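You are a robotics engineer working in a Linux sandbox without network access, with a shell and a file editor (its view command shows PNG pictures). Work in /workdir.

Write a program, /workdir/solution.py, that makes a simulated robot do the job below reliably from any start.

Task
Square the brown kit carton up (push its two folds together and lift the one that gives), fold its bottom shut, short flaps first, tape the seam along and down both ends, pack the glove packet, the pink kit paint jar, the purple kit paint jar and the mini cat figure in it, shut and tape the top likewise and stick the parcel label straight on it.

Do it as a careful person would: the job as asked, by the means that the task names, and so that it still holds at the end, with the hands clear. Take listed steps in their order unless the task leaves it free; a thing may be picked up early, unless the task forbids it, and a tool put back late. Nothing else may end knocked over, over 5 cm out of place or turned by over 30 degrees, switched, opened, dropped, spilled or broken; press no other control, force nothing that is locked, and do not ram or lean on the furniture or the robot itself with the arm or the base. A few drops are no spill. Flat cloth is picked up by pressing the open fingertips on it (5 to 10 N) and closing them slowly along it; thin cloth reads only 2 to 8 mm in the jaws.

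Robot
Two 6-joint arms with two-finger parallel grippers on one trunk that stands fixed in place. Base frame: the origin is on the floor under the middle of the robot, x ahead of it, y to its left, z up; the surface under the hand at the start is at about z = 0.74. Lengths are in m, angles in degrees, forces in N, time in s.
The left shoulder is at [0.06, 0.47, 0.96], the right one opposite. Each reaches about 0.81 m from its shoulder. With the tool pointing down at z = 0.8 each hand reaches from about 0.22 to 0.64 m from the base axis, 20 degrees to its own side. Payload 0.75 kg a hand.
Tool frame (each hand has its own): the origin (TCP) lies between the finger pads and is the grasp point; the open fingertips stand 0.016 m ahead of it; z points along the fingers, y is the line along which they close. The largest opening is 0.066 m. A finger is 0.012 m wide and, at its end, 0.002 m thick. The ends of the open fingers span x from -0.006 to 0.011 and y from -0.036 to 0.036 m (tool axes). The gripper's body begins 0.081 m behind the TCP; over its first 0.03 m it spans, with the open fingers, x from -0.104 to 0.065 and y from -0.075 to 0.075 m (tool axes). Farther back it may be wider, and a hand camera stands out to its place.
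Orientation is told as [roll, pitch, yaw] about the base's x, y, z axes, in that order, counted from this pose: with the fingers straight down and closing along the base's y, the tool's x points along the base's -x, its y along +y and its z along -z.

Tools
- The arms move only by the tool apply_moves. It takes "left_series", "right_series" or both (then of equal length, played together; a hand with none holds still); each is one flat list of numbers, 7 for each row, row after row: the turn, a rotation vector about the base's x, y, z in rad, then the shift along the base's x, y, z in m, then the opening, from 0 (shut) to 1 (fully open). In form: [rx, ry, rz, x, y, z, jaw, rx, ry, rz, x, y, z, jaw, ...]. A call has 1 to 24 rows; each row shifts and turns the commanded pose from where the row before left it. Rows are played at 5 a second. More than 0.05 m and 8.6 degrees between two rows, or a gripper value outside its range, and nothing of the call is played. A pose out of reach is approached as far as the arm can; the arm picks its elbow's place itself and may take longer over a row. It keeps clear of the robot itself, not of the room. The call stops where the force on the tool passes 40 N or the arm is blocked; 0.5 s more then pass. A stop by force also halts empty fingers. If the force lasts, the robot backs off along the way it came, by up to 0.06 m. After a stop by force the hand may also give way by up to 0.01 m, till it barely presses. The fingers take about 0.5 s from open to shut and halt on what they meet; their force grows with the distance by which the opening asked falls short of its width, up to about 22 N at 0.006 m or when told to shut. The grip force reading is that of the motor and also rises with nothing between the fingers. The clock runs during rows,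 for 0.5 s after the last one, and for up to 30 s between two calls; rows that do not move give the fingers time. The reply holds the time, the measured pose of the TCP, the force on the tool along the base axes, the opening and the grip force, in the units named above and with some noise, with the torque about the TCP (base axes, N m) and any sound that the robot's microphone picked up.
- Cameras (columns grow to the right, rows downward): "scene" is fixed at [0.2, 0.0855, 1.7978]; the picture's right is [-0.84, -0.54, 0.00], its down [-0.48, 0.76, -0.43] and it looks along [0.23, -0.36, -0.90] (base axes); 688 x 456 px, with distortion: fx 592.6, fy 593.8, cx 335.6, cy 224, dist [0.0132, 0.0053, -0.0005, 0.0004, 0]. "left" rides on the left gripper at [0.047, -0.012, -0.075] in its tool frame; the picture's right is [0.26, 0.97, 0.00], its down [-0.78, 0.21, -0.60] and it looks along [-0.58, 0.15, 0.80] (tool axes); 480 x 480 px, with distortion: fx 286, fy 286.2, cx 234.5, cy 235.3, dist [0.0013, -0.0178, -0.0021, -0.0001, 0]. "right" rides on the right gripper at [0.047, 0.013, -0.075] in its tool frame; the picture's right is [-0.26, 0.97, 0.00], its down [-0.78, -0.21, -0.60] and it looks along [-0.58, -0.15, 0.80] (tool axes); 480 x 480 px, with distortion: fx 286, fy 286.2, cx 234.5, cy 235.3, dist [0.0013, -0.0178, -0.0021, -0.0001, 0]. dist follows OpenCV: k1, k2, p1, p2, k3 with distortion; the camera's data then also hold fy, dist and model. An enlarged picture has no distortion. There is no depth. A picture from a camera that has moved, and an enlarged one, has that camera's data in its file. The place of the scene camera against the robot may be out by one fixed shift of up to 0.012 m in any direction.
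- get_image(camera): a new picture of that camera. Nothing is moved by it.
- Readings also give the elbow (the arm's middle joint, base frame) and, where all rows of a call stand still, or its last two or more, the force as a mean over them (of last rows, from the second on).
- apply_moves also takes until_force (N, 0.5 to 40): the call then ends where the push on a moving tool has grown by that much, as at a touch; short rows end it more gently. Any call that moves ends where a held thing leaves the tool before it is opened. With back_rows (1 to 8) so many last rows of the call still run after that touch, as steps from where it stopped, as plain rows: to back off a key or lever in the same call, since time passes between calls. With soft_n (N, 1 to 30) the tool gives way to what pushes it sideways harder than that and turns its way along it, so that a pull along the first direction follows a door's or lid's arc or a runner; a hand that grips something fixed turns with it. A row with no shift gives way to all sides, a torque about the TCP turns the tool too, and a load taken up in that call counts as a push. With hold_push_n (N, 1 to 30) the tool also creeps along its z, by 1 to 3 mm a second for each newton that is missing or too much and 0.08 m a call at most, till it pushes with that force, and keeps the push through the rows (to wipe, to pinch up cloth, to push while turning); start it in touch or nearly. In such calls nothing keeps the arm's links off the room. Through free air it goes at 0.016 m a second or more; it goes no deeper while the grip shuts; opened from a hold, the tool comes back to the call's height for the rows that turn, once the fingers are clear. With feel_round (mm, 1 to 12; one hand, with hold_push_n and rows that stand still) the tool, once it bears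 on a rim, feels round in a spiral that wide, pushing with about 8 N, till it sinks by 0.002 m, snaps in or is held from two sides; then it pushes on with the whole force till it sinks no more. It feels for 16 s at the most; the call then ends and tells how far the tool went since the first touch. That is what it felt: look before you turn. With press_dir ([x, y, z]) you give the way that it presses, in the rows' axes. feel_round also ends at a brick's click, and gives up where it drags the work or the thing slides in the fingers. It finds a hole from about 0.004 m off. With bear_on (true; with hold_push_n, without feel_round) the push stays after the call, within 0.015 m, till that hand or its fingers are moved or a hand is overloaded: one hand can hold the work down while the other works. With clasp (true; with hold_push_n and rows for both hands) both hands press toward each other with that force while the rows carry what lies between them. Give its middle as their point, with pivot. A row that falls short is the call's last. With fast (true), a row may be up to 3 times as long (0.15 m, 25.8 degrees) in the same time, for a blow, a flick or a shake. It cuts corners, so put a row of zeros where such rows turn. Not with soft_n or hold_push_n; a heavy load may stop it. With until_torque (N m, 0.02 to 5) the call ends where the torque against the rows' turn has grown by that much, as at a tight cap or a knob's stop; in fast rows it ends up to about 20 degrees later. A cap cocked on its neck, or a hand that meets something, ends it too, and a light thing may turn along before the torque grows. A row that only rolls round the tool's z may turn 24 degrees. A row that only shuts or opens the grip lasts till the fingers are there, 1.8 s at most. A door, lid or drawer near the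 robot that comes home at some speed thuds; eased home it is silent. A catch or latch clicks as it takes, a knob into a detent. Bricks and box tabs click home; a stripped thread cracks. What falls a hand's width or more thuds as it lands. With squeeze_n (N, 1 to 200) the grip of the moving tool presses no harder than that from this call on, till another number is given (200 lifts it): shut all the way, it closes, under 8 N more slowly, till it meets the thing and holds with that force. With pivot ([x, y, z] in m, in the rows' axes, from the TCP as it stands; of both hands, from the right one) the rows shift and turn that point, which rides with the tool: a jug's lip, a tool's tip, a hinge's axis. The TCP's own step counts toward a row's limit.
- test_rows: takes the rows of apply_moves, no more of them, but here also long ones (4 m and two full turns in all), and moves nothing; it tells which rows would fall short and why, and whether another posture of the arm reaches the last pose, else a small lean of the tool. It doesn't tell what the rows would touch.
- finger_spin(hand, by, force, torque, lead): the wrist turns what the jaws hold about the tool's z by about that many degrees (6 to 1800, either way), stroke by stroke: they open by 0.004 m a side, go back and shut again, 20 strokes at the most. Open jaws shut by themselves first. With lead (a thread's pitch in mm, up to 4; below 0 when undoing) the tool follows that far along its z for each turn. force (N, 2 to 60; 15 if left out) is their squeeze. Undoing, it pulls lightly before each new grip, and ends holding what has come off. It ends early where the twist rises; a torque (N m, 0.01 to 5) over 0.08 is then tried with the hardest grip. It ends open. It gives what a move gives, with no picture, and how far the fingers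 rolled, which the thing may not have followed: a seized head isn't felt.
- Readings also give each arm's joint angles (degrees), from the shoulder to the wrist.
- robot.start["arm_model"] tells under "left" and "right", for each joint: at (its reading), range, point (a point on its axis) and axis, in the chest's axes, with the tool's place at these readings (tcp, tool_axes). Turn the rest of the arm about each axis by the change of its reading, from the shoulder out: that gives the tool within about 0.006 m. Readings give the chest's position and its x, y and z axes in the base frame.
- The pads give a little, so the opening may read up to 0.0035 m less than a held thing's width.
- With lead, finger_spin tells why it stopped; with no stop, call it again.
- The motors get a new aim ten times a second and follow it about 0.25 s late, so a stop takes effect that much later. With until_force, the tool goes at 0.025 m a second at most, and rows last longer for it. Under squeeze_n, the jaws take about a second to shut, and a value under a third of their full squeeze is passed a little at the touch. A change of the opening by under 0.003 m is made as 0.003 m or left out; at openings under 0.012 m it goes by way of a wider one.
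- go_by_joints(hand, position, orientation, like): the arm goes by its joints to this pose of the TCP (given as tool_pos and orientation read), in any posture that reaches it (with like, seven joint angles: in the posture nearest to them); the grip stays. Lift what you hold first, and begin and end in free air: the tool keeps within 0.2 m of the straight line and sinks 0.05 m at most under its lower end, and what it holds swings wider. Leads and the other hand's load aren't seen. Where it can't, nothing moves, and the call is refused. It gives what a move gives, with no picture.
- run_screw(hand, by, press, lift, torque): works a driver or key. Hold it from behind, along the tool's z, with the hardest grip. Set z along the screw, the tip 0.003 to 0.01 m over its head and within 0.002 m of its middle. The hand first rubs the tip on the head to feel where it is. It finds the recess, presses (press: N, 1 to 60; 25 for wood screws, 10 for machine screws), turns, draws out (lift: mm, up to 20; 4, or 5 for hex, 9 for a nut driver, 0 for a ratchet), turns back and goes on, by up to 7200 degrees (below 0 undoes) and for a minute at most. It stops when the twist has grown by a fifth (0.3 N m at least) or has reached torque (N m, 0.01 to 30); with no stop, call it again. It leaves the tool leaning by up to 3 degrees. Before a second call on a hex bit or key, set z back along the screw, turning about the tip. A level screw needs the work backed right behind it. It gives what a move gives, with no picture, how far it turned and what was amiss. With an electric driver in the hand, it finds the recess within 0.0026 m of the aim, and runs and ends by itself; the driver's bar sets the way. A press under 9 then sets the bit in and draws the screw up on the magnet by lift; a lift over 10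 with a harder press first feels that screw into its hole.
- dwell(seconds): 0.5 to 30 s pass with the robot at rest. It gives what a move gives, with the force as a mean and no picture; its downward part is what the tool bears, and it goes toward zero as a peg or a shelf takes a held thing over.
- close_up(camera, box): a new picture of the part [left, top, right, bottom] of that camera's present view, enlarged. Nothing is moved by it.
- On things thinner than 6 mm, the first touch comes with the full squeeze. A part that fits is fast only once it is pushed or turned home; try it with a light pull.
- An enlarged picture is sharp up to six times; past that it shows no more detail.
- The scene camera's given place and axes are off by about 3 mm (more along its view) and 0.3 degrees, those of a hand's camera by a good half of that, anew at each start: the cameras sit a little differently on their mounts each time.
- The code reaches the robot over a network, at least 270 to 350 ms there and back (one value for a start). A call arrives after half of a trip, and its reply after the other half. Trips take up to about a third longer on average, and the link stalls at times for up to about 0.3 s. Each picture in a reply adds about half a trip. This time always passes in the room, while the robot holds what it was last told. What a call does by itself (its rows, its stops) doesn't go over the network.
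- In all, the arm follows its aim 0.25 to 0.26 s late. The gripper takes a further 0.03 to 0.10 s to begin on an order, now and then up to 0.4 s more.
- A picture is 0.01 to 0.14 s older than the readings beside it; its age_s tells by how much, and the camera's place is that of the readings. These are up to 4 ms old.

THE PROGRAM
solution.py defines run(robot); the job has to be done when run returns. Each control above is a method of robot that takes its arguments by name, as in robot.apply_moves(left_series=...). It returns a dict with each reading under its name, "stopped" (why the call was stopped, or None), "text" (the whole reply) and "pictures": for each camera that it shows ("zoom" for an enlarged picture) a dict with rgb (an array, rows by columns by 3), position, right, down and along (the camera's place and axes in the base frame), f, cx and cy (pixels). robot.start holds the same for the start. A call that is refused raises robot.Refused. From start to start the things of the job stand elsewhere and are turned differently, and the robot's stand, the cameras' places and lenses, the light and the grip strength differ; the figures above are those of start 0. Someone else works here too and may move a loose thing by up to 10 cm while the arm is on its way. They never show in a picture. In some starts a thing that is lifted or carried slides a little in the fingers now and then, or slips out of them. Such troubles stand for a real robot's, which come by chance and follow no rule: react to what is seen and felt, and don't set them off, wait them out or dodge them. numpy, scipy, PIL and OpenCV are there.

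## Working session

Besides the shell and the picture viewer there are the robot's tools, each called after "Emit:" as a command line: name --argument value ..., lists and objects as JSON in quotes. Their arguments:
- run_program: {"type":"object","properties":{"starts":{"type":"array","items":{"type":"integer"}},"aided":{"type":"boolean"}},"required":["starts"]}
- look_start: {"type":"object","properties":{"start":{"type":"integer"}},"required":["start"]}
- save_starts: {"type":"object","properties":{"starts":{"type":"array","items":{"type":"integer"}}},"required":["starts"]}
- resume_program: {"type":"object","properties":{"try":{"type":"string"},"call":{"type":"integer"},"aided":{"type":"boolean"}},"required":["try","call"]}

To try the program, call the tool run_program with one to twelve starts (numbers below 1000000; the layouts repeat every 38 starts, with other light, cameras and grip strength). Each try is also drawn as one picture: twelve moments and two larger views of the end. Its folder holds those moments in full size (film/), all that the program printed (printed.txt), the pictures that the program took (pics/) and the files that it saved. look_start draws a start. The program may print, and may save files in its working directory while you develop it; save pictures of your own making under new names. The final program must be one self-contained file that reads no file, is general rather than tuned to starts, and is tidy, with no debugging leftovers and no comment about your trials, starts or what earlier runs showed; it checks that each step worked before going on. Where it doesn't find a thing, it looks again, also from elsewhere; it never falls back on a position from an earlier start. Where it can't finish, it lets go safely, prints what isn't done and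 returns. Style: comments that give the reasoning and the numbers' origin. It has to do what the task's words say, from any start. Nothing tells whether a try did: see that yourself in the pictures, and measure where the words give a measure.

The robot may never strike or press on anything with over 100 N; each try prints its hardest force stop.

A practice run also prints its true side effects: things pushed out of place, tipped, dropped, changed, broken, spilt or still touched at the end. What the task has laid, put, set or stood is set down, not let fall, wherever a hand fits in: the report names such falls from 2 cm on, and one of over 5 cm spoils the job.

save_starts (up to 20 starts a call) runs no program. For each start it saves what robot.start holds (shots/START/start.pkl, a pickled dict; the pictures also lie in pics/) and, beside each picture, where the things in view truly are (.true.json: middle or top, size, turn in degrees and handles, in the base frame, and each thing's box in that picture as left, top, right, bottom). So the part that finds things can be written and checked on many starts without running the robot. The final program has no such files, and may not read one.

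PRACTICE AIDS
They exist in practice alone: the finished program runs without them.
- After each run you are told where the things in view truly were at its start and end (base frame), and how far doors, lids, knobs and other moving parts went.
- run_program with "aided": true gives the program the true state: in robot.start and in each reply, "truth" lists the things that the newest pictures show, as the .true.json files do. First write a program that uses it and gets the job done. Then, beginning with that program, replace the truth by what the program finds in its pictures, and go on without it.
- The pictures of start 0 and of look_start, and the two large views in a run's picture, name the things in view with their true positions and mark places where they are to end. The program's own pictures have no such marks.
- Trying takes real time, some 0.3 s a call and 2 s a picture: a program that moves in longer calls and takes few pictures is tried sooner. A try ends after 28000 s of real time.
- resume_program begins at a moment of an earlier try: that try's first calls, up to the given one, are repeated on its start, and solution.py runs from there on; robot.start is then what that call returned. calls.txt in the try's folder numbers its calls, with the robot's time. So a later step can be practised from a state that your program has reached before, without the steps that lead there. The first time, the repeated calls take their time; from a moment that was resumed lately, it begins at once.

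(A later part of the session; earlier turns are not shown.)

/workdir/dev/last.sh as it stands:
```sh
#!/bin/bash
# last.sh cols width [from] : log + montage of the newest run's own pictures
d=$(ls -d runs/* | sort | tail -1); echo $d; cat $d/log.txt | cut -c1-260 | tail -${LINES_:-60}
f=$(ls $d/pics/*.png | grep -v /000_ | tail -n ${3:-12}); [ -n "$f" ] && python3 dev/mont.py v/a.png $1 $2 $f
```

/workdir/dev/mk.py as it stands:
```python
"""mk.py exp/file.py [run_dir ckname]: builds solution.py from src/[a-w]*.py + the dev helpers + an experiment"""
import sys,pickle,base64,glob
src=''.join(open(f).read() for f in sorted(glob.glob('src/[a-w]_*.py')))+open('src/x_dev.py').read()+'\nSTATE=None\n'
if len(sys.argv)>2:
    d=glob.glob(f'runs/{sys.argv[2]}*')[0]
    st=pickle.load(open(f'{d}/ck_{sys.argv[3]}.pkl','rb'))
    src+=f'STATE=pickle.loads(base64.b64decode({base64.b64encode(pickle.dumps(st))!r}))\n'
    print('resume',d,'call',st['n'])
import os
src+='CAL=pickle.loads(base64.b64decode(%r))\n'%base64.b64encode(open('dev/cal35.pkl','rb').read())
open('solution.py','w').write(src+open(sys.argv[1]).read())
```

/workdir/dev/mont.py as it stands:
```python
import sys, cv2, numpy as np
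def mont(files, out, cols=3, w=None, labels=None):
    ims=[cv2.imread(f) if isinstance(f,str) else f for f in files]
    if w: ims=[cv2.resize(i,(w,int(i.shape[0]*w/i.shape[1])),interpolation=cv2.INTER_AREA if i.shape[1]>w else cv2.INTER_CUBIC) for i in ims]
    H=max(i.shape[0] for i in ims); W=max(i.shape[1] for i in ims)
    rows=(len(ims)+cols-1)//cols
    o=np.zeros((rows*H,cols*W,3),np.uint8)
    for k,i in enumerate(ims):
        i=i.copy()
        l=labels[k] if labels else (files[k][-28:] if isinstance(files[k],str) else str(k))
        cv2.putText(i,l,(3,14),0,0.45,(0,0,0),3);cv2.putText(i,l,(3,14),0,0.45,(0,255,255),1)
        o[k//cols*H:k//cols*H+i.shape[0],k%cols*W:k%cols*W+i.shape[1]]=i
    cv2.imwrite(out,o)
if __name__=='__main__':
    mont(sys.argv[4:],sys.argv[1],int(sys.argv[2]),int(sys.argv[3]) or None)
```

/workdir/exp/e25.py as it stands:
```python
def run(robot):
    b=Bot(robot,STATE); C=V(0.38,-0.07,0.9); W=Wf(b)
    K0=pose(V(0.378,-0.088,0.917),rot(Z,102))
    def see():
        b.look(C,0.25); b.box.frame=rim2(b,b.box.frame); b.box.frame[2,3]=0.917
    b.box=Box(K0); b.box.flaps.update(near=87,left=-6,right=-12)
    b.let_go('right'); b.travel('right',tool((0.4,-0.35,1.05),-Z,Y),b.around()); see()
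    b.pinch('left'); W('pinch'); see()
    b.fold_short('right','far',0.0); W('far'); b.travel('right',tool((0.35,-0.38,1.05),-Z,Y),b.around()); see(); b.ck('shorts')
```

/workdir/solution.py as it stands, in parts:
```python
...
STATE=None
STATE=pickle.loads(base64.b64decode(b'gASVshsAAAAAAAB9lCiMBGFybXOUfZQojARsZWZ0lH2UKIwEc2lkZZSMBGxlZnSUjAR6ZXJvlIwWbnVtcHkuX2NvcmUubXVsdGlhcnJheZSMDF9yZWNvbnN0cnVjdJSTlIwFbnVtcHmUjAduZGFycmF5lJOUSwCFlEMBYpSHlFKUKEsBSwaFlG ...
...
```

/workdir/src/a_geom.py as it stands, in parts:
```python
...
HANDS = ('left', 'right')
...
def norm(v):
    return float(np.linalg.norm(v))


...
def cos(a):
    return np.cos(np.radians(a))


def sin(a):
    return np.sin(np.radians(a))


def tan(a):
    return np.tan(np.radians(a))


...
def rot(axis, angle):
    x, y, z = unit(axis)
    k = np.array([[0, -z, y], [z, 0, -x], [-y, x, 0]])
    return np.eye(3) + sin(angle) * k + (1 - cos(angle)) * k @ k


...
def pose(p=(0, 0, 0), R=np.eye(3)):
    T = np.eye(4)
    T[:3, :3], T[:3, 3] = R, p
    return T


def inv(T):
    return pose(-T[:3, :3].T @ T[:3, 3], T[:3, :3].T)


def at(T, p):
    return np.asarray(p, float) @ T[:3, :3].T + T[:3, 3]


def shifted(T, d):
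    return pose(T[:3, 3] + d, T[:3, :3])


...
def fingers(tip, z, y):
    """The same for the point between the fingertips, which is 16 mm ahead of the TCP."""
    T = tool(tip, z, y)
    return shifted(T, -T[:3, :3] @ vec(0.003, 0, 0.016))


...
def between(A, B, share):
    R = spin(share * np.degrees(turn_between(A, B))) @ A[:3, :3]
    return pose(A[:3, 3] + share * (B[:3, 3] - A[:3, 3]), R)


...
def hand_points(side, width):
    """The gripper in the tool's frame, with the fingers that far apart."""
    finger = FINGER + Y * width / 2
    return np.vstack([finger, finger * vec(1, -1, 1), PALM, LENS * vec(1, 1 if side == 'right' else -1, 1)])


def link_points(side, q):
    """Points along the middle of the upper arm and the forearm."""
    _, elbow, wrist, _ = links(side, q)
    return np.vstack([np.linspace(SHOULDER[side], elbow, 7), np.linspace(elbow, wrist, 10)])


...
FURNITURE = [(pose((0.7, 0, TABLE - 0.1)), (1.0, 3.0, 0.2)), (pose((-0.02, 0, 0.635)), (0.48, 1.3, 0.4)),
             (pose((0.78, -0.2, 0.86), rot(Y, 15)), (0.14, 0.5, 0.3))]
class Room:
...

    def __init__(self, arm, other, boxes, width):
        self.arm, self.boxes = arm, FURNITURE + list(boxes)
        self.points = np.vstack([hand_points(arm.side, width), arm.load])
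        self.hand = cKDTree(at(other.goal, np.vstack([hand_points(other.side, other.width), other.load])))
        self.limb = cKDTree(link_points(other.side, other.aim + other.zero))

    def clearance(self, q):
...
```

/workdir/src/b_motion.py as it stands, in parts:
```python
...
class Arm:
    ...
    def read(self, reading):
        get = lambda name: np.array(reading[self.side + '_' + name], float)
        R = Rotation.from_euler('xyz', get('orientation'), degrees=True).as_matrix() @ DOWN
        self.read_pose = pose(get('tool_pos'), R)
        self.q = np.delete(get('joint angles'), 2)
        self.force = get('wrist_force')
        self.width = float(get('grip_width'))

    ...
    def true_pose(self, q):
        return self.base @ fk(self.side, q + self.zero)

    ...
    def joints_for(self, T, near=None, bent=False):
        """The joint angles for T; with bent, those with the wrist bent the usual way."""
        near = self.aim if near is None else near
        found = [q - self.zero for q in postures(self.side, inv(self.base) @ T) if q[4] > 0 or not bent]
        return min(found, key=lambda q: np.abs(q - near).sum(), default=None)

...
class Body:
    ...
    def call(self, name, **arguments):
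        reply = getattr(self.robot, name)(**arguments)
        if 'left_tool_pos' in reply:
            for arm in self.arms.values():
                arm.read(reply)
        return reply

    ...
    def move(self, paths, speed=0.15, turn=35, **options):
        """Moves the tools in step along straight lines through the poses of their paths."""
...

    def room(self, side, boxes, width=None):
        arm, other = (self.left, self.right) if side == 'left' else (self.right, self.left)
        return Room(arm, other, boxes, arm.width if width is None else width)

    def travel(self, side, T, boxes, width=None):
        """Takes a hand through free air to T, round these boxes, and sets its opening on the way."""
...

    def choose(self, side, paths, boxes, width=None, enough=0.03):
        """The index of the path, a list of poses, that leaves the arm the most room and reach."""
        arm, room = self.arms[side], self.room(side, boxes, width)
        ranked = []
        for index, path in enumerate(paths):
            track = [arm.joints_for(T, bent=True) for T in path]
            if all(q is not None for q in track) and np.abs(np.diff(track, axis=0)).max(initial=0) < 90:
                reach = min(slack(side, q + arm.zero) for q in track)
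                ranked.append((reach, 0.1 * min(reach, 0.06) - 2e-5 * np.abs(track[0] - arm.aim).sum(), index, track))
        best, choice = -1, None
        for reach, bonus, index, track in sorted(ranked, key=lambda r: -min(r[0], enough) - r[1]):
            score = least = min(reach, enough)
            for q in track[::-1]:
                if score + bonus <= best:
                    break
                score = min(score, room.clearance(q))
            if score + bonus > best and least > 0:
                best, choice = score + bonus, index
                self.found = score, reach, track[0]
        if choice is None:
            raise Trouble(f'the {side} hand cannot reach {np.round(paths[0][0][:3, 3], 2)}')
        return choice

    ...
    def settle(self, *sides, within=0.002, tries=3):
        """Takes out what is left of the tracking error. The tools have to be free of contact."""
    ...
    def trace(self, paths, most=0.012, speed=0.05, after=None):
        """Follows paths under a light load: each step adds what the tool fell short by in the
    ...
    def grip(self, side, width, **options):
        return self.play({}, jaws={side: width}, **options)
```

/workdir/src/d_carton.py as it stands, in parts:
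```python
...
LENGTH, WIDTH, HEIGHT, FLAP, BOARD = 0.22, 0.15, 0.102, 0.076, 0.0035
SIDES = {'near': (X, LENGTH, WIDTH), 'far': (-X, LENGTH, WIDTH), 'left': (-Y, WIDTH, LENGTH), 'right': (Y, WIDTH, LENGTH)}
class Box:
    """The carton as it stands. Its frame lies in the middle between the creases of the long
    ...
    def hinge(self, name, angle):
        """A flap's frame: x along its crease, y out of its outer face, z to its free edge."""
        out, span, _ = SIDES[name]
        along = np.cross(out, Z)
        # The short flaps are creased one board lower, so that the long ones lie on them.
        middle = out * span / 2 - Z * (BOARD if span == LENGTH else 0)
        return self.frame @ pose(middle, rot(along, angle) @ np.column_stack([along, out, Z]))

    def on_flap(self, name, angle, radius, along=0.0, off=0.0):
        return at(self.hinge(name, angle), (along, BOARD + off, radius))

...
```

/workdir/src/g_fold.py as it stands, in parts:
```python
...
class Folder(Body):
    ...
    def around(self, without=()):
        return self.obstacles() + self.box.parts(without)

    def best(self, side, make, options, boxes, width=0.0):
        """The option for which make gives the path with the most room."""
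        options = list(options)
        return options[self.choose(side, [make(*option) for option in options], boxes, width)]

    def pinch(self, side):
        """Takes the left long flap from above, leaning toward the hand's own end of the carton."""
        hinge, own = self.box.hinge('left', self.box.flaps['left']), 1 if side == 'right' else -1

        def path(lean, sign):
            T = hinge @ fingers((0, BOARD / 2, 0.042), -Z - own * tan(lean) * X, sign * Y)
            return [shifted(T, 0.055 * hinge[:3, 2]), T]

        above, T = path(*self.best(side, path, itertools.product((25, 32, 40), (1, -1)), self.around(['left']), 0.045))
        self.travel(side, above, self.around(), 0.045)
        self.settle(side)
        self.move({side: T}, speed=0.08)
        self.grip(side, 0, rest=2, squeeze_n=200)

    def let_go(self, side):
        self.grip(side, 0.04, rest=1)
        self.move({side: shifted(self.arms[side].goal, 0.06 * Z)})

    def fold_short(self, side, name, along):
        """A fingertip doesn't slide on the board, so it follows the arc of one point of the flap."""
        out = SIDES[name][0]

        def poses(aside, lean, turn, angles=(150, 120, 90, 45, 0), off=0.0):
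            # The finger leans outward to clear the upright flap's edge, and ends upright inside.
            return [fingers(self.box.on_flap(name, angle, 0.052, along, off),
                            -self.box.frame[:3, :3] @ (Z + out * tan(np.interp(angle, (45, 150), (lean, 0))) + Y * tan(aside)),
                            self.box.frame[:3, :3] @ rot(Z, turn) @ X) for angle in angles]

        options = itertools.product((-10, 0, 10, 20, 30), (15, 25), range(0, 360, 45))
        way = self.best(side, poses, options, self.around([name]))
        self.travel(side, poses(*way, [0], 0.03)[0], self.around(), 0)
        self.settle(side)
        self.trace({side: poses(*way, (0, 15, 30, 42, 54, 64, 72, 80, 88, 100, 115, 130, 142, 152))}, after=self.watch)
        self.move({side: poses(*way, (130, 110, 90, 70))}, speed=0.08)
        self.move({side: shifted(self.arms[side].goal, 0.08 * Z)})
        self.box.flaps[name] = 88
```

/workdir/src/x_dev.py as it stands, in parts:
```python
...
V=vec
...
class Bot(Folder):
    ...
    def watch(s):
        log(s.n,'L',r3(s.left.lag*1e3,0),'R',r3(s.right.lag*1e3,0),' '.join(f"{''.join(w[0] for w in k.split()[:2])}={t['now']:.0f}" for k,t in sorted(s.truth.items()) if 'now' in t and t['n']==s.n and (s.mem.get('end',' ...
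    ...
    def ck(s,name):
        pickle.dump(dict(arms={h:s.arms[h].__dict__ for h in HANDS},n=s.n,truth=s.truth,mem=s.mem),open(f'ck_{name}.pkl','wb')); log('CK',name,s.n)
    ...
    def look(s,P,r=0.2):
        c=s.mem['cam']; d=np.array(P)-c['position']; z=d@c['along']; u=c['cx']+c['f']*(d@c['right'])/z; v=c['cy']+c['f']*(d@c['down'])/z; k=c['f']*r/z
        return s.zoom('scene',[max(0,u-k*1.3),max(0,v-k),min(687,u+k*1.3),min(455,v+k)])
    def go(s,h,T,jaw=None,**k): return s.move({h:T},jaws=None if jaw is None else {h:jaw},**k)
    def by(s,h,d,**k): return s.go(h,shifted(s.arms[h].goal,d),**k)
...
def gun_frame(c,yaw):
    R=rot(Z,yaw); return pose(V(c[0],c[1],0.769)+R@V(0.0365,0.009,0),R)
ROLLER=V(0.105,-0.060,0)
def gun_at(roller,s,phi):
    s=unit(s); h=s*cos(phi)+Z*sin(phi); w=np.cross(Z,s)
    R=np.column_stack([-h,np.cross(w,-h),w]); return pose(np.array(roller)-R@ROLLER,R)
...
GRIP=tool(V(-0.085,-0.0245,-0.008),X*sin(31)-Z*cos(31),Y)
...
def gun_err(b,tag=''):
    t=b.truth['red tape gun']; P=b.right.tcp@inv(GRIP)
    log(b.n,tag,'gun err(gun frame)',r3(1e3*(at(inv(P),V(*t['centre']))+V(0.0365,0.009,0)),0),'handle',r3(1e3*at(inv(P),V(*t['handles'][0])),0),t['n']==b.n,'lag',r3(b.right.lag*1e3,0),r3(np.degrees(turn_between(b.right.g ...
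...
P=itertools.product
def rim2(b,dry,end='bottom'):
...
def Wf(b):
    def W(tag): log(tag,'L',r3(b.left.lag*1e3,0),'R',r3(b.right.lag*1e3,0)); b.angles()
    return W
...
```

View /workdir/v/a.png

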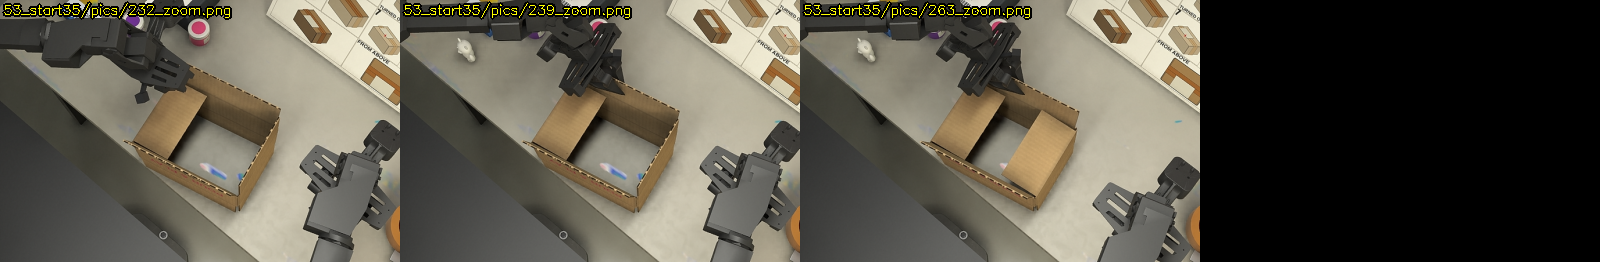

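```bash
cd /workdir && python3 - <<'EOF'
s=open('/workdir/src/a_geom.py').read()
s=s.replace('''    def __init__(self, arm, other, boxes, width):
        self.arm, self.boxes = arm, FURNITURE + list(boxes)
        self.points = np.vstack([hand_points(arm.side, width), arm.load])
        self.hand = cKDTree(at(other.goal, np.vstack([hand_points(other.side, other.width), other.load])))
        self.limb = cKDTree(link_points(other.side, other.aim + other.zero))
''','''    def __init__(self, arm, other, boxes, width, beside=None):
        self.arm, self.boxes = arm, FURNITURE + list(boxes)
        self.points = np.vstack([hand_points(arm.side, width), arm.load])
        track = [other.aim] if beside is None else [other.joints_for(T, bent=True) for T in beside]
        points = np.vstack([hand_points(other.side, other.width), other.load])
        self.hand = cKDTree(np.vstack([at(other.true_pose(q), points) for q in track]))
        self.limb = cKDTree(np.vstack([link_points(other.side, q + other.zero) for q in track]))
''')
open('/workdir/src/a_geom.py','w').write(s)
s=open('/workdir/src/b_motion.py').read()
s=s.replace("def room(self, side, boxes, width=None):","def room(self, side, boxes, width=None, beside=None):").replace("arm.width if width is None else width)","arm.width if width is None else width, beside)")
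s=s.replace("width=None, enough=0.03):","width=None, beside=None, enough=0.03):").replace("self.room(side, boxes, width)\n        ranked","self.room(side, boxes, width, beside)\n        ranked")
open('/workdir/src/b_motion.py','w').write(s)
s=open('/workdir/src/g_fold.py').read()
s=s.replace("boxes, width=0.0):","boxes, width=0.0, beside=None):").replace("boxes, width)]","boxes, width, beside)]")
s=s.replace("after=self.watch)\n","after=self.watch)\n        self.call('dwell', seconds=8)\n")
s+='''    def fold_long(self):
        """Both hands push against each other, so the carton stays where it is."""
        frame, paths, first = self.box.frame[:3, :3], {}, {}
        for side in HANDS:
            out = SIDES[side][0]

            def poses(lean, aside, turn, angles=(90, 45, 0), off=0.0):
                return [fingers(self.box.on_flap(side, angle, 0.055, 0, off),
                                -frame @ (Z + out * tan(lean) + X * tan(aside)), frame @ rot(Z, turn) @ X)
                        for angle in angles]

            options = itertools.product((25, 35), (15, 30, 40) if side == 'left' else (-15, 0), range(0, 360, 45))
            way = self.best(side, poses, options, self.around(HANDS), beside=paths.get('left'))
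            paths[side], first[side] = poses(*way, (0, 15, 30, 45, 60, 72, 82, 90)), poses(*way, [0], 0.04)[0]
        for side in HANDS:
            self.travel(side, first[side], self.around(), 0)
        self.settle(*HANDS)
        self.trace(paths, after=self.watch)
        self.call('dwell', seconds=8)
        self.move({side: paths[side][-2:1:-1] + [shifted(paths[side][2], 0.04 * Z)] for side in HANDS}, speed=0.08)
        self.box.flaps.update(left=50, right=50)


'''
s=s.replace("self.box.flaps[name] = 88\n\n\n","self.box.flaps[name] = 88\n\n")
open('/workdir/src/g_fold.py','w').write(s)
EOF
cat > exp/e26.py <<'EOF'
def run(robot):
    b=Bot(robot,STATE); C=V(0.39,-0.1,0.9); W=Wf(b)
    K0=pose(V(0.37,-0.089,0.917),rot(Z,102)); K1=pose(V(0.40,-0.11,0.917),rot(Z,150))
    def see():
        b.look(C,0.25); b.box.frame=rim2(b,b.box.frame); b.box.frame[2,3]=0.917
    b.box=Box(K1); b.box.flaps.update(near=87,far=85,left=-6,right=-12)
    H=inv(K0)@b.left.goal
    b.go('left',[between(K0,K1,s)@H for s in (0.33,0.66,1)],speed=0.08); b.let_go('left'); see(); b.ck('turned')
    b.fold_long(); W('long'); see(); b.ck('long')
EOF
python3 dev/mk.py exp/e26.py 053 shorts && python3 dev/dry.py 35 && grep best /tmp/dry/log.txt
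```

```text
resume runs/053_start35 call 206Traceback (most recent call last):
  File "/workdir/dev/dry.py", line 40, in <module>
    r=Robot(); G['run'](r); print('dry ok',r.n,'calls',r.rows,'rows',r.bad,'bad')
               ~~~~~~~~^^^
  File "solution.py", line 840, in run
    b.go('left',[between(K0,K1,s)@H for s in (0.33,0.66,1)],speed=0.08); b.let_go('left'); see(); b.ck('turned')
    ~~~~^^^^^^^^^^^^^^^^^^^^^^^^^^^^^^^^^^^^^^^^^^^^^^^^^^^^^^^^^^^^^^^
  File "solution.py", line 751, in go
    def go(s,h,T,jaw=None,**k): return s.move({h:T},jaws=None if jaw is None else {h:jaw},**k)
                                       ~~~~~~^^^^^^^^^^^^^^^^^^^^^^^^^^^^^^^^^^^^^^^^^^^^^^^^^
  File "solution.py", line 401, in move
    raise Trouble(f'the {side} hand cannot reach {np.round(T[:3, 3], 2)}')
Trouble: the left hand cannot reach [ 0.44 -0.04  0.97]
```

```bash
cd /workdir && python3 - <<'EOF'
s=open('/workdir/src/g_fold.py').read()
s=s.replace("def pinch(self, side):","def pinch(self, side, later=np.eye(4)):").replace("return [shifted(T, 0.055 * hinge[:3, 2]), T]","return [shifted(T, 0.055 * hinge[:3, 2]), T, later @ T]").replace("above, T = path(","above, T, _ = path(").replace("(25, 32, 40), (1, -1)","(25, 32, 40, 46), (1, -1)")
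open('/workdir/src/g_fold.py','w').write(s)
s=open('/workdir/exp/e26.py').read()
s=s.replace("b.box=Box(K1)","b.box=Box(K0)").replace("    H=inv(K0)@b.left.goal\n","    b.let_go('left'); see(); K0=b.box.frame; b.pinch('left',K1@inv(K0)); H=inv(K0)@b.left.goal; b.box.frame=K1\n")
open('/workdir/exp/e26.py','w').write(s)
EOF
python3 dev/mk.py exp/e26.py 053 shorts && python3 dev/dry.py 35; grep best /tmp/dry/log.txt
```

```text
resume runs/053_start35 call 206
dry ok 26 calls 94 rows 0 bad
best left (40, 1) [0.003, 0.003] [46, 45, 36, 29, 66, -35]
best left (25, 30, 270) [0.018, 0.043] [55, 39, 61, 15, 42, 11]
best right (25, 0, 270) [0.012, 0.067] [44, 12, 103, 7, 43, 63]
```

Emit:
resume_program --try "runs/053_start35" --call 206 --aided true

```text
start 35: the program ran to its end; ended at 469 s after 27 calls; force stops 1, the hardest at 40 N; side effects: none; picture: runs/054_start35/film.png
truly, at the start (base frame, m): brown kit carton middle [0.474, -0.105, 0.742], turned -90.0 degrees; glove packet middle [0.44, 0.348, 0.753], turned 91.0 degrees; brown kit carton inside top [0.429, -0.105, 0.818], turned -90.0 degrees; kit paint jar middle [0.566, 0.042, 0.765], turned 7.0 degrees; kit paint jar middle [0.497, 0.235, 0.765], turned 35.0 degrees; mini cat figure middle [0.352, 0.304, 0.778], turned -99.0 degrees; parcel label middle [0.594, 0.195, 0.815], turned -90.0 degrees; brown kit carton left bottom flap middle [0.389, -0.07, 0.748], turned to 0.0 degrees (shut 90.0, open 0.0); brown kit carton front bottom flap middle [0.385, -0.105, 0.742], turned to 0.0 degrees (shut 90.0, open 0.0); label feeder middle [0.62, 0.195, 0.777], turned -90.0 degrees; brown kit carton back bottom flap middle [0.385, -0.255, 0.751], turned to 0.0 degrees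 (shut 90.0, open 0.0); brown kit carton left wall middle [0.474, -0.07, 0.748], turned to 2.0 degrees (shut 90.0, open 0.0); brown kit carton back wall middle [0.474, -0.255, 0.751], turned to 178.0 degrees (shut 90.0, open 0.0); brown kit carton left top flap middle [0.559, -0.07, 0.748], turned to 0.0 degrees (shut 90.0, open 0.0)
truly, at the end (base frame, m): brown kit carton middle [0.359, -0.173, 0.866], turned -31.0 degrees; glove packet middle [0.44, 0.348, 0.753], turned 91.0 degrees; brown kit carton inside top [0.399, -0.107, 0.911], turned -31.0 degrees; kit paint jar middle [0.577, 0.111, 0.765], turned 39.0 degrees; kit paint jar middle [0.497, 0.235, 0.765], turned 35.0 degrees; mini cat figure middle [0.352, 0.304, 0.778], turned -99.0 degrees; parcel label middle [0.594, 0.195, 0.815], turned -90.0 degrees; brown kit carton front bottom flap middle [0.369, -0.156, 0.95], turned to 29.9 degrees (shut 90.0, open 0.0); brown kit carton back bottom flap middle [0.434, -0.056, 0.952], turned to 23.5 degrees (shut 90.0, open 0.0); brown kit carton right bottom flap middle [0.464, -0.145, 0.916], turned to 86.1 degrees (shut 90.0, open 0.0); brown kit carton left bottom flap middle [0.337, -0.07, 0.915], turned to 86.8 degrees (shut 90.0, open 0.0); brown kit carton back wall middle [0.442, -0.043, 0.866], turned to 91.5 degrees (shut 90.0, open 0.0); brown kit carton right wall middle [0.496, -0.166, 0.866], turned to 88.5 degrees (shut 90.0, open 0.0); brown kit carton left wall middle [0.305, -0.05, 0.866], turned to 88.5 degrees (shut 90.0, open 0.0); brown kit carton front top flap middle [0.36, -0.172, 0.778], turned to 1.7 degrees (shut 90.0, open 0.0); brown kit carton back top flap middle [0.442, -0.043, 0.778], turned to -0.1 degrees (shut 90.0,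 open 0.0)
truly, parts that move: brown kit carton left bottom flap turns from 90 (shut) to 0 (open) degrees: 0 at the start, 0 to 86.8 on the way, 86.8 at the end; brown kit carton front bottom flap turns from 90 (shut) to 0 (open) degrees: 0 at the start, -12.7 to 29.9 on the way, 29.9 at the end; brown kit carton back bottom flap turns from 90 (shut) to 0 (open) degrees: 0 at the start, -6.9 to 23.5 on the way, 23.5 at the end; brown kit carton left wall turns from 90 (shut) to 0 (open) degrees: 2 at the start, 2 to 89.4 on the way, 88.5 at the end; brown kit carton back wall turns from 90 (shut) to 0 (open) degrees: 178 at the start, 90.6 to 178 on the way, 91.5 at the end; brown kit carton left top flap turns from 90 (shut) to 0 (open) degrees: 0 at the start, 0 to 1.3 on the way, 1.3 at the end; brown kit carton right bottom flap turns from 90 (shut) to 0 (open) degrees: 0.6 at the start, 0.6 to 149.5 on the way, 86.1 at the end; brown kit carton right wall turns from 90 (shut) to 0 (open) degrees: 87.4 at the start, 87.1 to 89.4 on the way, 88.5 at the end
```

```bash
cd /workdir && dev/last.sh 4 400 4
```

```text
runs/054_start35
rim [0.374, -0.086, 0.917] 102 ['front', 'back', 'left', 'right']
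best left (40, 1) [0.0, 0.0] [45, 46, 34, 29, 68, -36]
rim [0.401, -0.106, 0.917] 149 ['front', 'back', 'left', 'right']
CK turned 220
best left (25, 30, 270) [0.018, 0.045] [54, 39, 62, 16, 42, 9]
best right (25, 0, 270) [0.012, 0.067] [44, 13, 102, 6, 43, 64]
226 L [4, 5, 3] R [2, -2, -1] bb=1 fb=-4 lb=85 lw=88 rb=80
227 L [8, 8, 6] R [3, -5, -3] bb=10 fb=15 lb=85 lw=89 rb=80
228 L [24, 19, 12] R [4, -10, -1] bb=13 fb=24 lb=85 lw=89 rb=81
229 L [43, 32, 19] R [8, -16, 6] bb=14 fb=26 lb=85 lw=89 rb=82
230 apply_moves !! stopped in row 2 (right hand): the force on the tool passed its limit at 40 N (the readings are from after the stop); the commanded pose is now the measured one []
long L [0, -1, 16] R [4, 1, 7]
232  bb=23.5 bt=-0.1 back=91.5 fb=29.9 ft=1.7 lb=86.8 left=88.5 rb=86.1 rt=-1.0 right=88.5 [([0.359, -0.173, 0.866], -31.0, 90)]
rim [0.4, -0.108, 0.917] 149 ['front', 'back', 'left', 'right']
CK long 233
```

View /workdir/v/a.png

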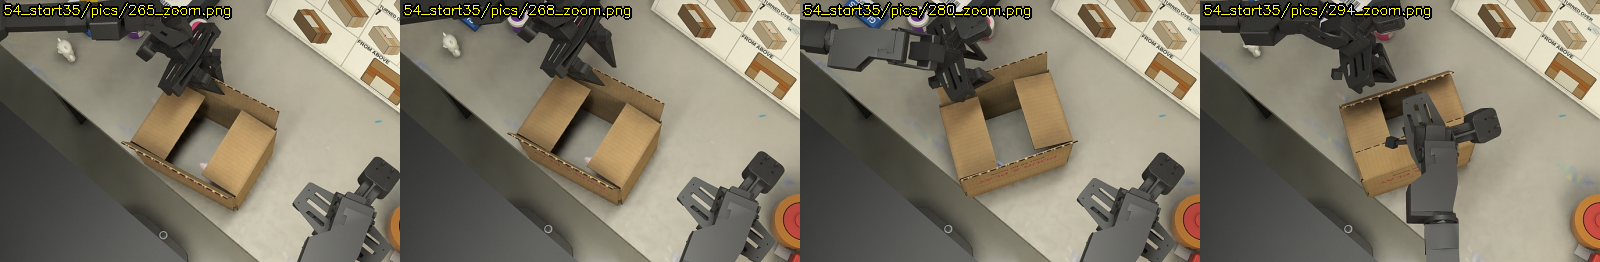

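```bash
cd /workdir
python3 - <<'EOF'
s=open('/workdir/src/g_fold.py').read()
s=s.replace("(150, 120, 90, 45, 0)","(157, 120, 90, 45, 0)").replace("angle, 0.052, along","angle, 0.046, along").replace("(45, 150), (lean, 0)","(45, 157), (lean, -8)").replace("130, 142, 152))","130, 142, 152, 157))")
open('/workdir/src/g_fold.py','w').write(s)
EOF
cat > exp/e27.py <<'EOF'
def run(robot):
    b=Bot(robot,STATE); C=V(0.39,-0.1,0.9); W=Wf(b)
    K1=pose(V(0.401,-0.106,0.917),rot(Z,149))
    def see():
        b.look(C,0.25); b.box.frame=rim2(b,b.box.frame); b.box.frame[2,3]=0.917
    b.box=Box(K1); b.box.flaps.update(near=85,far=80,left=-6,right=-12)
    paths={}
    for side,name in (('left','near'),('right','far')):
        out=SIDES[name][0]
        def poses(aside, lean, turn, angles=(157, 120, 80), off=0.0):
            return [fingers(b.box.on_flap(name, angle, 0.04, 0, off),-K1[:3, :3] @ (Z + out * tan(np.interp(angle, (80, 157), (lean, -5))) + Y * tan(aside)),K1[:3, :3] @ rot(Z, turn) @ X) for angle in angles]
        way=b.best(side,poses,P((-30,-20,-10,0,10,20,30),(0,10,20),range(0,360,30)),b.around(['near','far']),beside=paths.get('left'))
        paths[side]=poses(*way,(85,100,115,130,142,152,157,157)); b.travel(side,poses(*way,[75],0.02)[0],b.around(),0)
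    b.settle(*HANDS); b.trace(paths,after=b.watch); b.call('dwell',seconds=8); b.watch(); b.look(C,0.25)
    b.move({h:paths[h][3::-1]+[shifted(paths[h][0],0.1*Z)] for h in HANDS},speed=0.08); b.watch()
    b.box.flaps.update(near=95,far=95); see(); b.ck('flat')
    b.fold_long(); W('long'); see(); b.ck('long')
EOF
python3 dev/mk.py exp/e27.py 054 turned && python3 dev/dry.py 35; grep best /tmp/dry/log.txt
```

```text
resume runs/054_start35 call 220
dry ok 29 calls 106 rows 0 bad
best left (-20, 10, 0) [0.004, 0.02] [56, 48, 48, 23, 78, 108]
best right (10, 0, 0) [0.007, 0.073] [39, 31, 77, -5, 61, -24]
best left (25, 30, 0) [0.023, 0.048] [54, 38, 64, 16, 41, 110]
best right (25, -15, 270) [0.027, 0.087] [38, 16, 98, 25, 52, 52]
```

Emit:
resume_program --try "runs/054_start35" --call 220 --aided true

```text
start 35: the program ran to its end; ended at 509 s after 32 calls; force stops 0; side effects: none; picture: runs/055_start35/film.png
truly, at the start (base frame, m): brown kit carton middle [0.474, -0.105, 0.742], turned -90.0 degrees; glove packet middle [0.44, 0.348, 0.753], turned 91.0 degrees; brown kit carton inside top [0.429, -0.105, 0.818], turned -90.0 degrees; kit paint jar middle [0.566, 0.042, 0.765], turned 7.0 degrees; kit paint jar middle [0.497, 0.235, 0.765], turned 35.0 degrees; mini cat figure middle [0.352, 0.304, 0.778], turned -99.0 degrees; parcel label middle [0.594, 0.195, 0.815], turned -90.0 degrees; brown kit carton left bottom flap middle [0.389, -0.07, 0.748], turned to 0.0 degrees (shut 90.0, open 0.0); brown kit carton front bottom flap middle [0.385, -0.105, 0.742], turned to 0.0 degrees (shut 90.0, open 0.0); label feeder middle [0.62, 0.195, 0.777], turned -90.0 degrees; brown kit carton back bottom flap middle [0.385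, -0.255, 0.751], turned to 0.0 degrees (shut 90.0, open 0.0); brown kit carton left wall middle [0.474, -0.07, 0.748], turned to 2.0 degrees (shut 90.0, open 0.0); brown kit carton back wall middle [0.474, -0.255, 0.751], turned to 178.0 degrees (shut 90.0, open 0.0); brown kit carton left top flap middle [0.559, -0.07, 0.748], turned to 0.0 degrees (shut 90.0, open 0.0)
truly, at the end (base frame, m): brown kit carton middle [0.363, -0.163, 0.866], turned -27.0 degrees; glove packet middle [0.44, 0.348, 0.753], turned 91.0 degrees; brown kit carton inside top [0.399, -0.095, 0.911], turned -27.0 degrees; kit paint jar middle [0.577, 0.111, 0.765], turned 39.0 degrees; kit paint jar middle [0.497, 0.235, 0.765], turned 35.0 degrees; mini cat figure middle [0.352, 0.304, 0.778], turned -99.0 degrees; parcel label middle [0.594, 0.195, 0.815], turned -90.0 degrees; brown kit carton back bottom flap middle [0.423, -0.056, 0.94], turned to 52.9 degrees (shut 90.0, open 0.0); brown kit carton front bottom flap middle [0.377, -0.136, 0.94], turned to 52.8 degrees (shut 90.0, open 0.0); brown kit carton left bottom flap middle [0.334, -0.063, 0.915], turned to 88.1 degrees (shut 90.0, open 0.0); brown kit carton right bottom flap middle [0.466, -0.129, 0.909], turned to 96.8 degrees (shut 90.0, open 0.0); brown kit carton back wall middle [0.437, -0.029, 0.866], turned to 91.3 degrees (shut 90.0, open 0.0); brown kit carton left wall middle [0.301, -0.044, 0.866], turned to 88.7 degrees (shut 90.0, open 0.0); brown kit carton right wall middle [0.5, -0.147, 0.866], turned to 88.7 degrees (shut 90.0, open 0.0); brown kit carton back top flap middle [0.437, -0.029, 0.778], turned to 1.2 degrees (shut 90.0, open 0.0); brown kit carton front top flap middle [0.364, -0.163, 0.778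], turned to 1.5 degrees (shut 90.0, open 0.0)
truly, parts that move: brown kit carton left bottom flap turns from 90 (shut) to 0 (open) degrees: 0 at the start, 0 to 130.3 on the way, 88.1 at the end; brown kit carton front bottom flap turns from 90 (shut) to 0 (open) degrees: 0 at the start, -12.8 to 90.4 on the way, 52.8 at the end; brown kit carton back bottom flap turns from 90 (shut) to 0 (open) degrees: 0 at the start, -9.6 to 90.5 on the way, 52.9 at the end; brown kit carton left wall turns from 90 (shut) to 0 (open) degrees: 2 at the start, 2 to 88.7 on the way, 88.7 at the end; brown kit carton back wall turns from 90 (shut) to 0 (open) degrees: 178 at the start, 91.3 to 178 on the way, 91.3 at the end; brown kit carton left top flap turns from 90 (shut) to 0 (open) degrees: 0 at the start, 0 to 1.3 on the way, 1.3 at the end; brown kit carton right bottom flap turns from 90 (shut) to 0 (open) degrees: 80.1 at the start, 79.9 to 159.4 on the way, 96.8 at the end; brown kit carton right wall turns from 90 (shut) to 0 (open) degrees: 87.1 at the start, 86.8 to 88.7 on the way, 88.7 at the end
```

```bash
cd /workdir && dev/last.sh 4 400 4
```

```text
runs/055_start35
best left (-20, 10, 0) [0.004, 0.02] [56, 48, 48, 23, 78, 108]
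best right (10, 0, 0) [0.007, 0.073] [39, 31, 77, -5, 61, -24]
225 L [2, 0, 3] R [2, -1, 0] bb=-5 fb=-13 lb=85 lw=87 rb=84
226 L [2, 0, 2] R [2, -1, 0] bb=-5 fb=-13 lb=101 lw=87 rb=100
227 L [2, 0, 4] R [2, -1, 0] bb=-5 fb=-13 lb=113 lw=87 rb=114
228 L [4, -1, 10] R [0, 0, 1] bb=-6 fb=-13 lb=122 lw=87 rb=128
229 L [9, -1, 21] R [-2, 1, 0] bb=-8 fb=-13 lb=124 lw=87 rb=142
230 L [11, -1, 27] R [-4, 3, 0] bb=-9 fb=-13 lb=127 lw=87 rb=151
231 L [12, -1, 28] R [-3, 4, -1] bb=-9 fb=-13 lb=129 lw=87 rb=159
232 L [12, -1, 28] R [-2, 4, -3] bb=-10 fb=-13 lb=130 lw=87 rb=159
233 L [12, -1, 29] R [-2, 3, -2] bb=-10 fb=-13 lb=130 lw=87 rb=159
235 L [2, 1, -1] R [2, -2, -6] bb=-7 fb=-13 lb=98 lw=87 rb=99
rim [0.4, -0.104, 0.917] 149 ['front', 'back', 'left', 'right']
CK flat 236
best left (25, 30, 0) [0.023, 0.051] [54, 38, 65, 16, 40, 110]
best right (25, -15, 270) [0.027, 0.087] [38, 17, 98, 25, 52, 52]
242 L [6, 6, -1] R [-1, -2, -1] bb=1 fb=-3 lb=97 lw=87 rb=98
243 L [10, 8, 2] R [-1, -3, -3] bb=12 fb=17 lb=97 lw=87 rb=98
244 L [13, 10, 4] R [-1, -3, -4] bb=31 fb=28 lb=95 lw=87 rb=97
245 L [14, 9, 2] R [0, -4, -3] bb=48 fb=41 lb=91 lw=87 rb=97
246 L [13, 7, 9] R [0, -3, -1] bb=58 fb=55 lb=91 lw=87 rb=97
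247 L [10, 5, 11] R [1, 0, 4] bb=71 fb=66 lb=89 lw=88 rb=97
248 L [6, 2, 11] R [0, 1, 5] bb=81 fb=79 lb=89 lw=88 rb=97
249 L [4, 0, 12] R [0, 2, 5] bb=90 fb=90 lb=90 lw=88 rb=97
long L [1, 1, -4] R [1, -1, -2]
251  bb=52.9 bt=1.2 back=91.3 fb=52.8 ft=1.5 lb=88.1 left=88.7 rb=96.8 right=88.7 [([0.363, -0.163, 0.866], -27.0, 90)]
rim [0.4, -0.096, 0.917] 153 ['front', 'back', 'left', 'right']
CK long 252
```

View /workdir/v/a.png

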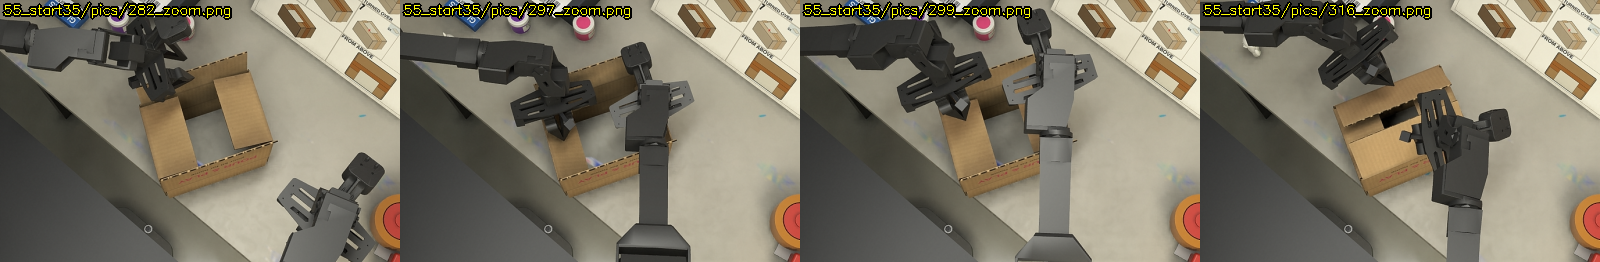

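```bash
cd /workdir
cat >> src/x_dev.py <<'EOF'
def gun_points():
    a=np.linspace(0,360,28,endpoint=False); ring=np.column_stack([cos(a),sin(a),0*a])
    P_=[ring*0.054+Z*w for w in (-0.029,0,0.029)]+[ROLLER+ring[::3]*0.012+Z*w for w in (-0.029,0,0.029)]
    P_+=[np.linspace((-0.06,v,w),(-0.187,v,w),10) for v in (-0.035,-0.012) for w in (-0.015,0.015)]
    P_+=[np.linspace((0.04,-0.01,w),(0.094,-0.033,w),5) for w in (-0.029,0.029)]
    return np.vstack(P_)
EOF
cat > exp/e28.py <<'EOF'
def run(robot):
    b=Bot(robot,STATE); C=V(0.39,-0.1,0.9); W=Wf(b)
    K=pose(V(0.4,-0.096,0.917),rot(Z,153)); R=K[:3,:3]
    b.box=Box(K); b.box.flaps.update(near=90,far=95,left=53,right=53)
    t=b.truth['red tape gun']; G=gun_frame(t['centre'],t['yaw'])@GRIP
    b.travel('right',shifted(G,0.07*Z),b.around(),0.05); b.settle('right'); b.go('right',G,speed=0.06); b.grip('right',0,rest=3,squeeze_n=200); b.by('right',0.15*Z); gun_err(b,'lifted')
    b.right.load=at(inv(GRIP),gun_points())
    def L(th,lean,sg,dz=0):
        p=(b.box.on_flap('left',th,0.058,-0.06)+b.box.on_flap('right',th,0.058,0.06))/2
        return fingers(p+dz*Z,-R@(Z+X*tan(lean)),sg*R@Y)
    gapw=lambda th: norm(b.box.on_flap('left',th,0.058)-b.box.on_flap('right',th,0.058))-0.002
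    o=b.best('left',lambda *o:[L(53,*o,0.03),L(90,*o)],P((20,30,40),(1,-1)),b.around(HANDS),0.05)
    b.travel('left',L(53,*o,0.03),b.around(),0.064); b.settle('left')
    for th in (53,65,78,90):
        b.go('left',L(th,*o),jaw=gapw(th),speed=0.05); b.watch()
    b.go('left',L(90,*o,-0.015),speed=0.05); b.watch(); b.box.flaps.update(left=90,right=90); b.look(C,0.25); b.ck('held')
    def GP(x,z,al): return gun_at(at(K,(x,0,z)),R@X,al)@GRIP
    xw=0.11+BOARD+0.012; zt=BOARD+0.012
    b.travel('right',GP(-xw-0.03,-0.055,112),b.around()); b.settle('right'); gun_err(b,'start'); b.ck('start')
    E=at(K,(-0.11,0,0))
    b.go('right',GP(-xw+0.008,-0.055,112),speed=0.03); gun_err(b,'wall'); b.watch(); b.look(E,0.12)
    b.go('right',GP(-xw+0.008,-0.005,112),speed=0.04); gun_err(b,'up'); b.watch(); b.look(E,0.12)
    b.go('right',[GP(-xw+0.010,0.003,110),GP(-xw+0.016,zt-0.008,105),GP(-0.06,zt-0.008,95)],speed=0.04); gun_err(b,'top'); b.watch(); b.look(E,0.12); b.ck('top')
EOF
python3 dev/mk.py exp/e28.py 055 long && python3 dev/dry.py 35; grep best /tmp/dry/log.txt
```

```text
resume runs/055_start35 call 252
dry ok 21 calls 117 rows 0 bad
best left (40, -1) [0.0, 0.062] [71, 29, 68, -30, 54, 53]
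```

Emit:
resume_program --try "runs/055_start35" --call 252 --aided true

```text
start 35: the program ran to its end; ended at 552 s after 22 calls; force stops 0; side effects: kit carton back bottom is still touched; kit carton front bottom is still touched; pk gun is still touched; picture: runs/056_start35/film.png
truly, at the start (base frame, m): brown kit carton middle [0.474, -0.105, 0.742], turned -90.0 degrees; glove packet middle [0.44, 0.348, 0.753], turned 91.0 degrees; brown kit carton inside top [0.429, -0.105, 0.818], turned -90.0 degrees; kit paint jar middle [0.566, 0.042, 0.765], turned 7.0 degrees; kit paint jar middle [0.497, 0.235, 0.765], turned 35.0 degrees; mini cat figure middle [0.352, 0.304, 0.778], turned -99.0 degrees; parcel label middle [0.594, 0.195, 0.815], turned -90.0 degrees; brown kit carton left bottom flap middle [0.389, -0.07, 0.748], turned to 0.0 degrees (shut 90.0, open 0.0); brown kit carton front bottom flap middle [0.385, -0.105, 0.742], turned to 0.0 degrees (shut 90.0, open 0.0); label feeder middle [0.62, 0.195, 0.777], turned -90.0 degrees; brown kit carton back bottom flap middle [0.385, -0.255, 0.751], turned to 0.0 degrees (shut 90.0, open 0.0); brown kit carton left wall middle [0.474, -0.07, 0.748], turned to 2.0 degrees (shut 90.0, open 0.0); brown kit carton back wall middle [0.474, -0.255, 0.751], turned to 178.0 degrees (shut 90.0, open 0.0); brown kit carton left top flap middle [0.559, -0.07, 0.748], turned to 0.0 degrees (shut 90.0, open 0.0)
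truly, at the end (base frame, m): brown kit carton middle [0.363, -0.165, 0.866], turned -27.0 degrees; glove packet middle [0.44, 0.348, 0.753], turned 91.0 degrees; brown kit carton inside top [0.398, -0.097, 0.911], turned -27.0 degrees; kit paint jar middle [0.577, 0.111, 0.765], turned 39.0 degrees; kit paint jar middle [0.497, 0.235, 0.765], turned 35.0 degrees; mini cat figure middle [0.352, 0.304, 0.778], turned -99.0 degrees; parcel label middle [0.594, 0.195, 0.815], turned -90.0 degrees; brown kit carton left bottom flap middle [0.334, -0.065, 0.912], turned to 92.5 degrees (shut 90.0, open 0.0); brown kit carton front bottom flap middle [0.38, -0.131, 0.917], turned to 90.4 degrees (shut 90.0, open 0.0); red tape gun middle [0.535, -0.172, 1.058], turned -28.0 degrees; brown kit carton back bottom flap middle [0.42, -0.065, 0.917], turned to 90.6 degrees (shut 90.0, open 0.0); brown kit carton left wall middle [0.301, -0.046, 0.866], turned to 88.3 degrees (shut 90.0, open 0.0); brown kit carton back wall middle [0.437, -0.031, 0.866], turned to 91.7 degrees (shut 90.0, open 0.0); brown kit carton right bottom flap middle [0.466, -0.131, 0.909], turned to 96.8 degrees (shut 90.0, open 0.0); brown kit carton front top flap middle [0.364, -0.163, 0.778], turned to 3.4 degrees (shut 90.0, open 0.0); brown kit carton back top flap middle [0.437, -0.03, 0.778], turned to -0.2 degrees (shut 90.0, open 0.0)
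truly, parts that move: brown kit carton left bottom flap turns from 90 (shut) to 0 (open) degrees: 0 at the start, 0 to 130.3 on the way, 92.5 at the end; brown kit carton front bottom flap turns from 90 (shut) to 0 (open) degrees: 0 at the start, -12.8 to 90.4 on the way, 90.4 at the end; brown kit carton back bottom flap turns from 90 (shut) to 0 (open) degrees: 0 at the start, -9.6 to 90.6 on the way, 90.6 at the end; brown kit carton left wall turns from 90 (shut) to 0 (open) degrees: 2 at the start, 2 to 88.7 on the way, 88.3 at the end; brown kit carton back wall turns from 90 (shut) to 0 (open) degrees: 178 at the start, 91.3 to 178 on the way, 91.7 at the end; brown kit carton left top flap turns from 90 (shut) to 0 (open) degrees: 0 at the start, 0 to 1.2 on the way, 1.2 at the end; brown kit carton right bottom flap turns from 90 (shut) to 0 (open) degrees: 79.9 at the start, 79.9 to 159.4 on the way, 96.8 at the end; brown kit carton right wall turns from 90 (shut) to 0 (open) degrees: 87.1 at the start, 86.8 to 88.7 on the way, 88.3 at the end
```

```bash
cd /workdir && dev/last.sh 2 700 4
```

```text
runs/056_start35
257 lifted gun err(gun frame) [0, 3, -2] handle [-130, -23, 4] True lag [-3, 1, -6] [0, 1, 1] w 0.0218
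best left (40, -1) [0.0, 0.062] [71, 29, 68, -30, 54, 53]
260 L [2, 0, 2] R [-2, 0, -3] bb=55 fb=57 lb=88 lw=89 rb=97
261 L [4, 0, 4] R [-2, 0, -3] bb=64 fb=67 lb=89 lw=89 rb=97
262 L [4, -1, 7] R [-2, 0, -2] bb=75 fb=75 lb=89 lw=89 rb=97
263 L [4, -2, 9] R [-2, 0, -2] bb=84 fb=84 lb=90 lw=89 rb=97
264 L [3, -4, 17] R [-2, 0, -2] bb=90 fb=90 lb=92 lw=88 rb=97
CK held 265
268 start gun err(gun frame) [1, 4, 2] handle [-129, -23, 7] True lag [1, 0, 0] [0, 0, 0] w 0.0218
CK start 268
269 wall gun err(gun frame) [1, 3, 1] handle [-128, -23, 6] True lag [5, -3, -7] [0, 0, 0] w 0.0218
269 L [3, -4, 18] R [5, -3, -7] bb=91 fb=90 lb=92 lw=88 rb=97
271 up gun err(gun frame) [1, 3, 1] handle [-129, -24, 6] True lag [5, -3, -9] [0, 0, 0] w 0.0218
271 L [3, -4, 18] R [5, -3, -9] bb=91 fb=90 lb=92 lw=88 rb=97
273 apply_moves !! None ['heard: rip']
273 top gun err(gun frame) [-2, 14, 2] handle [-127, -30, 4] True lag [13, -11, -6] [-2, -2, 0] w 0.0239
273 L [3, -5, 18] R [13, -11, -6] bb=91 fb=90 lb=92 lw=88 rb=97
CK top 274
```

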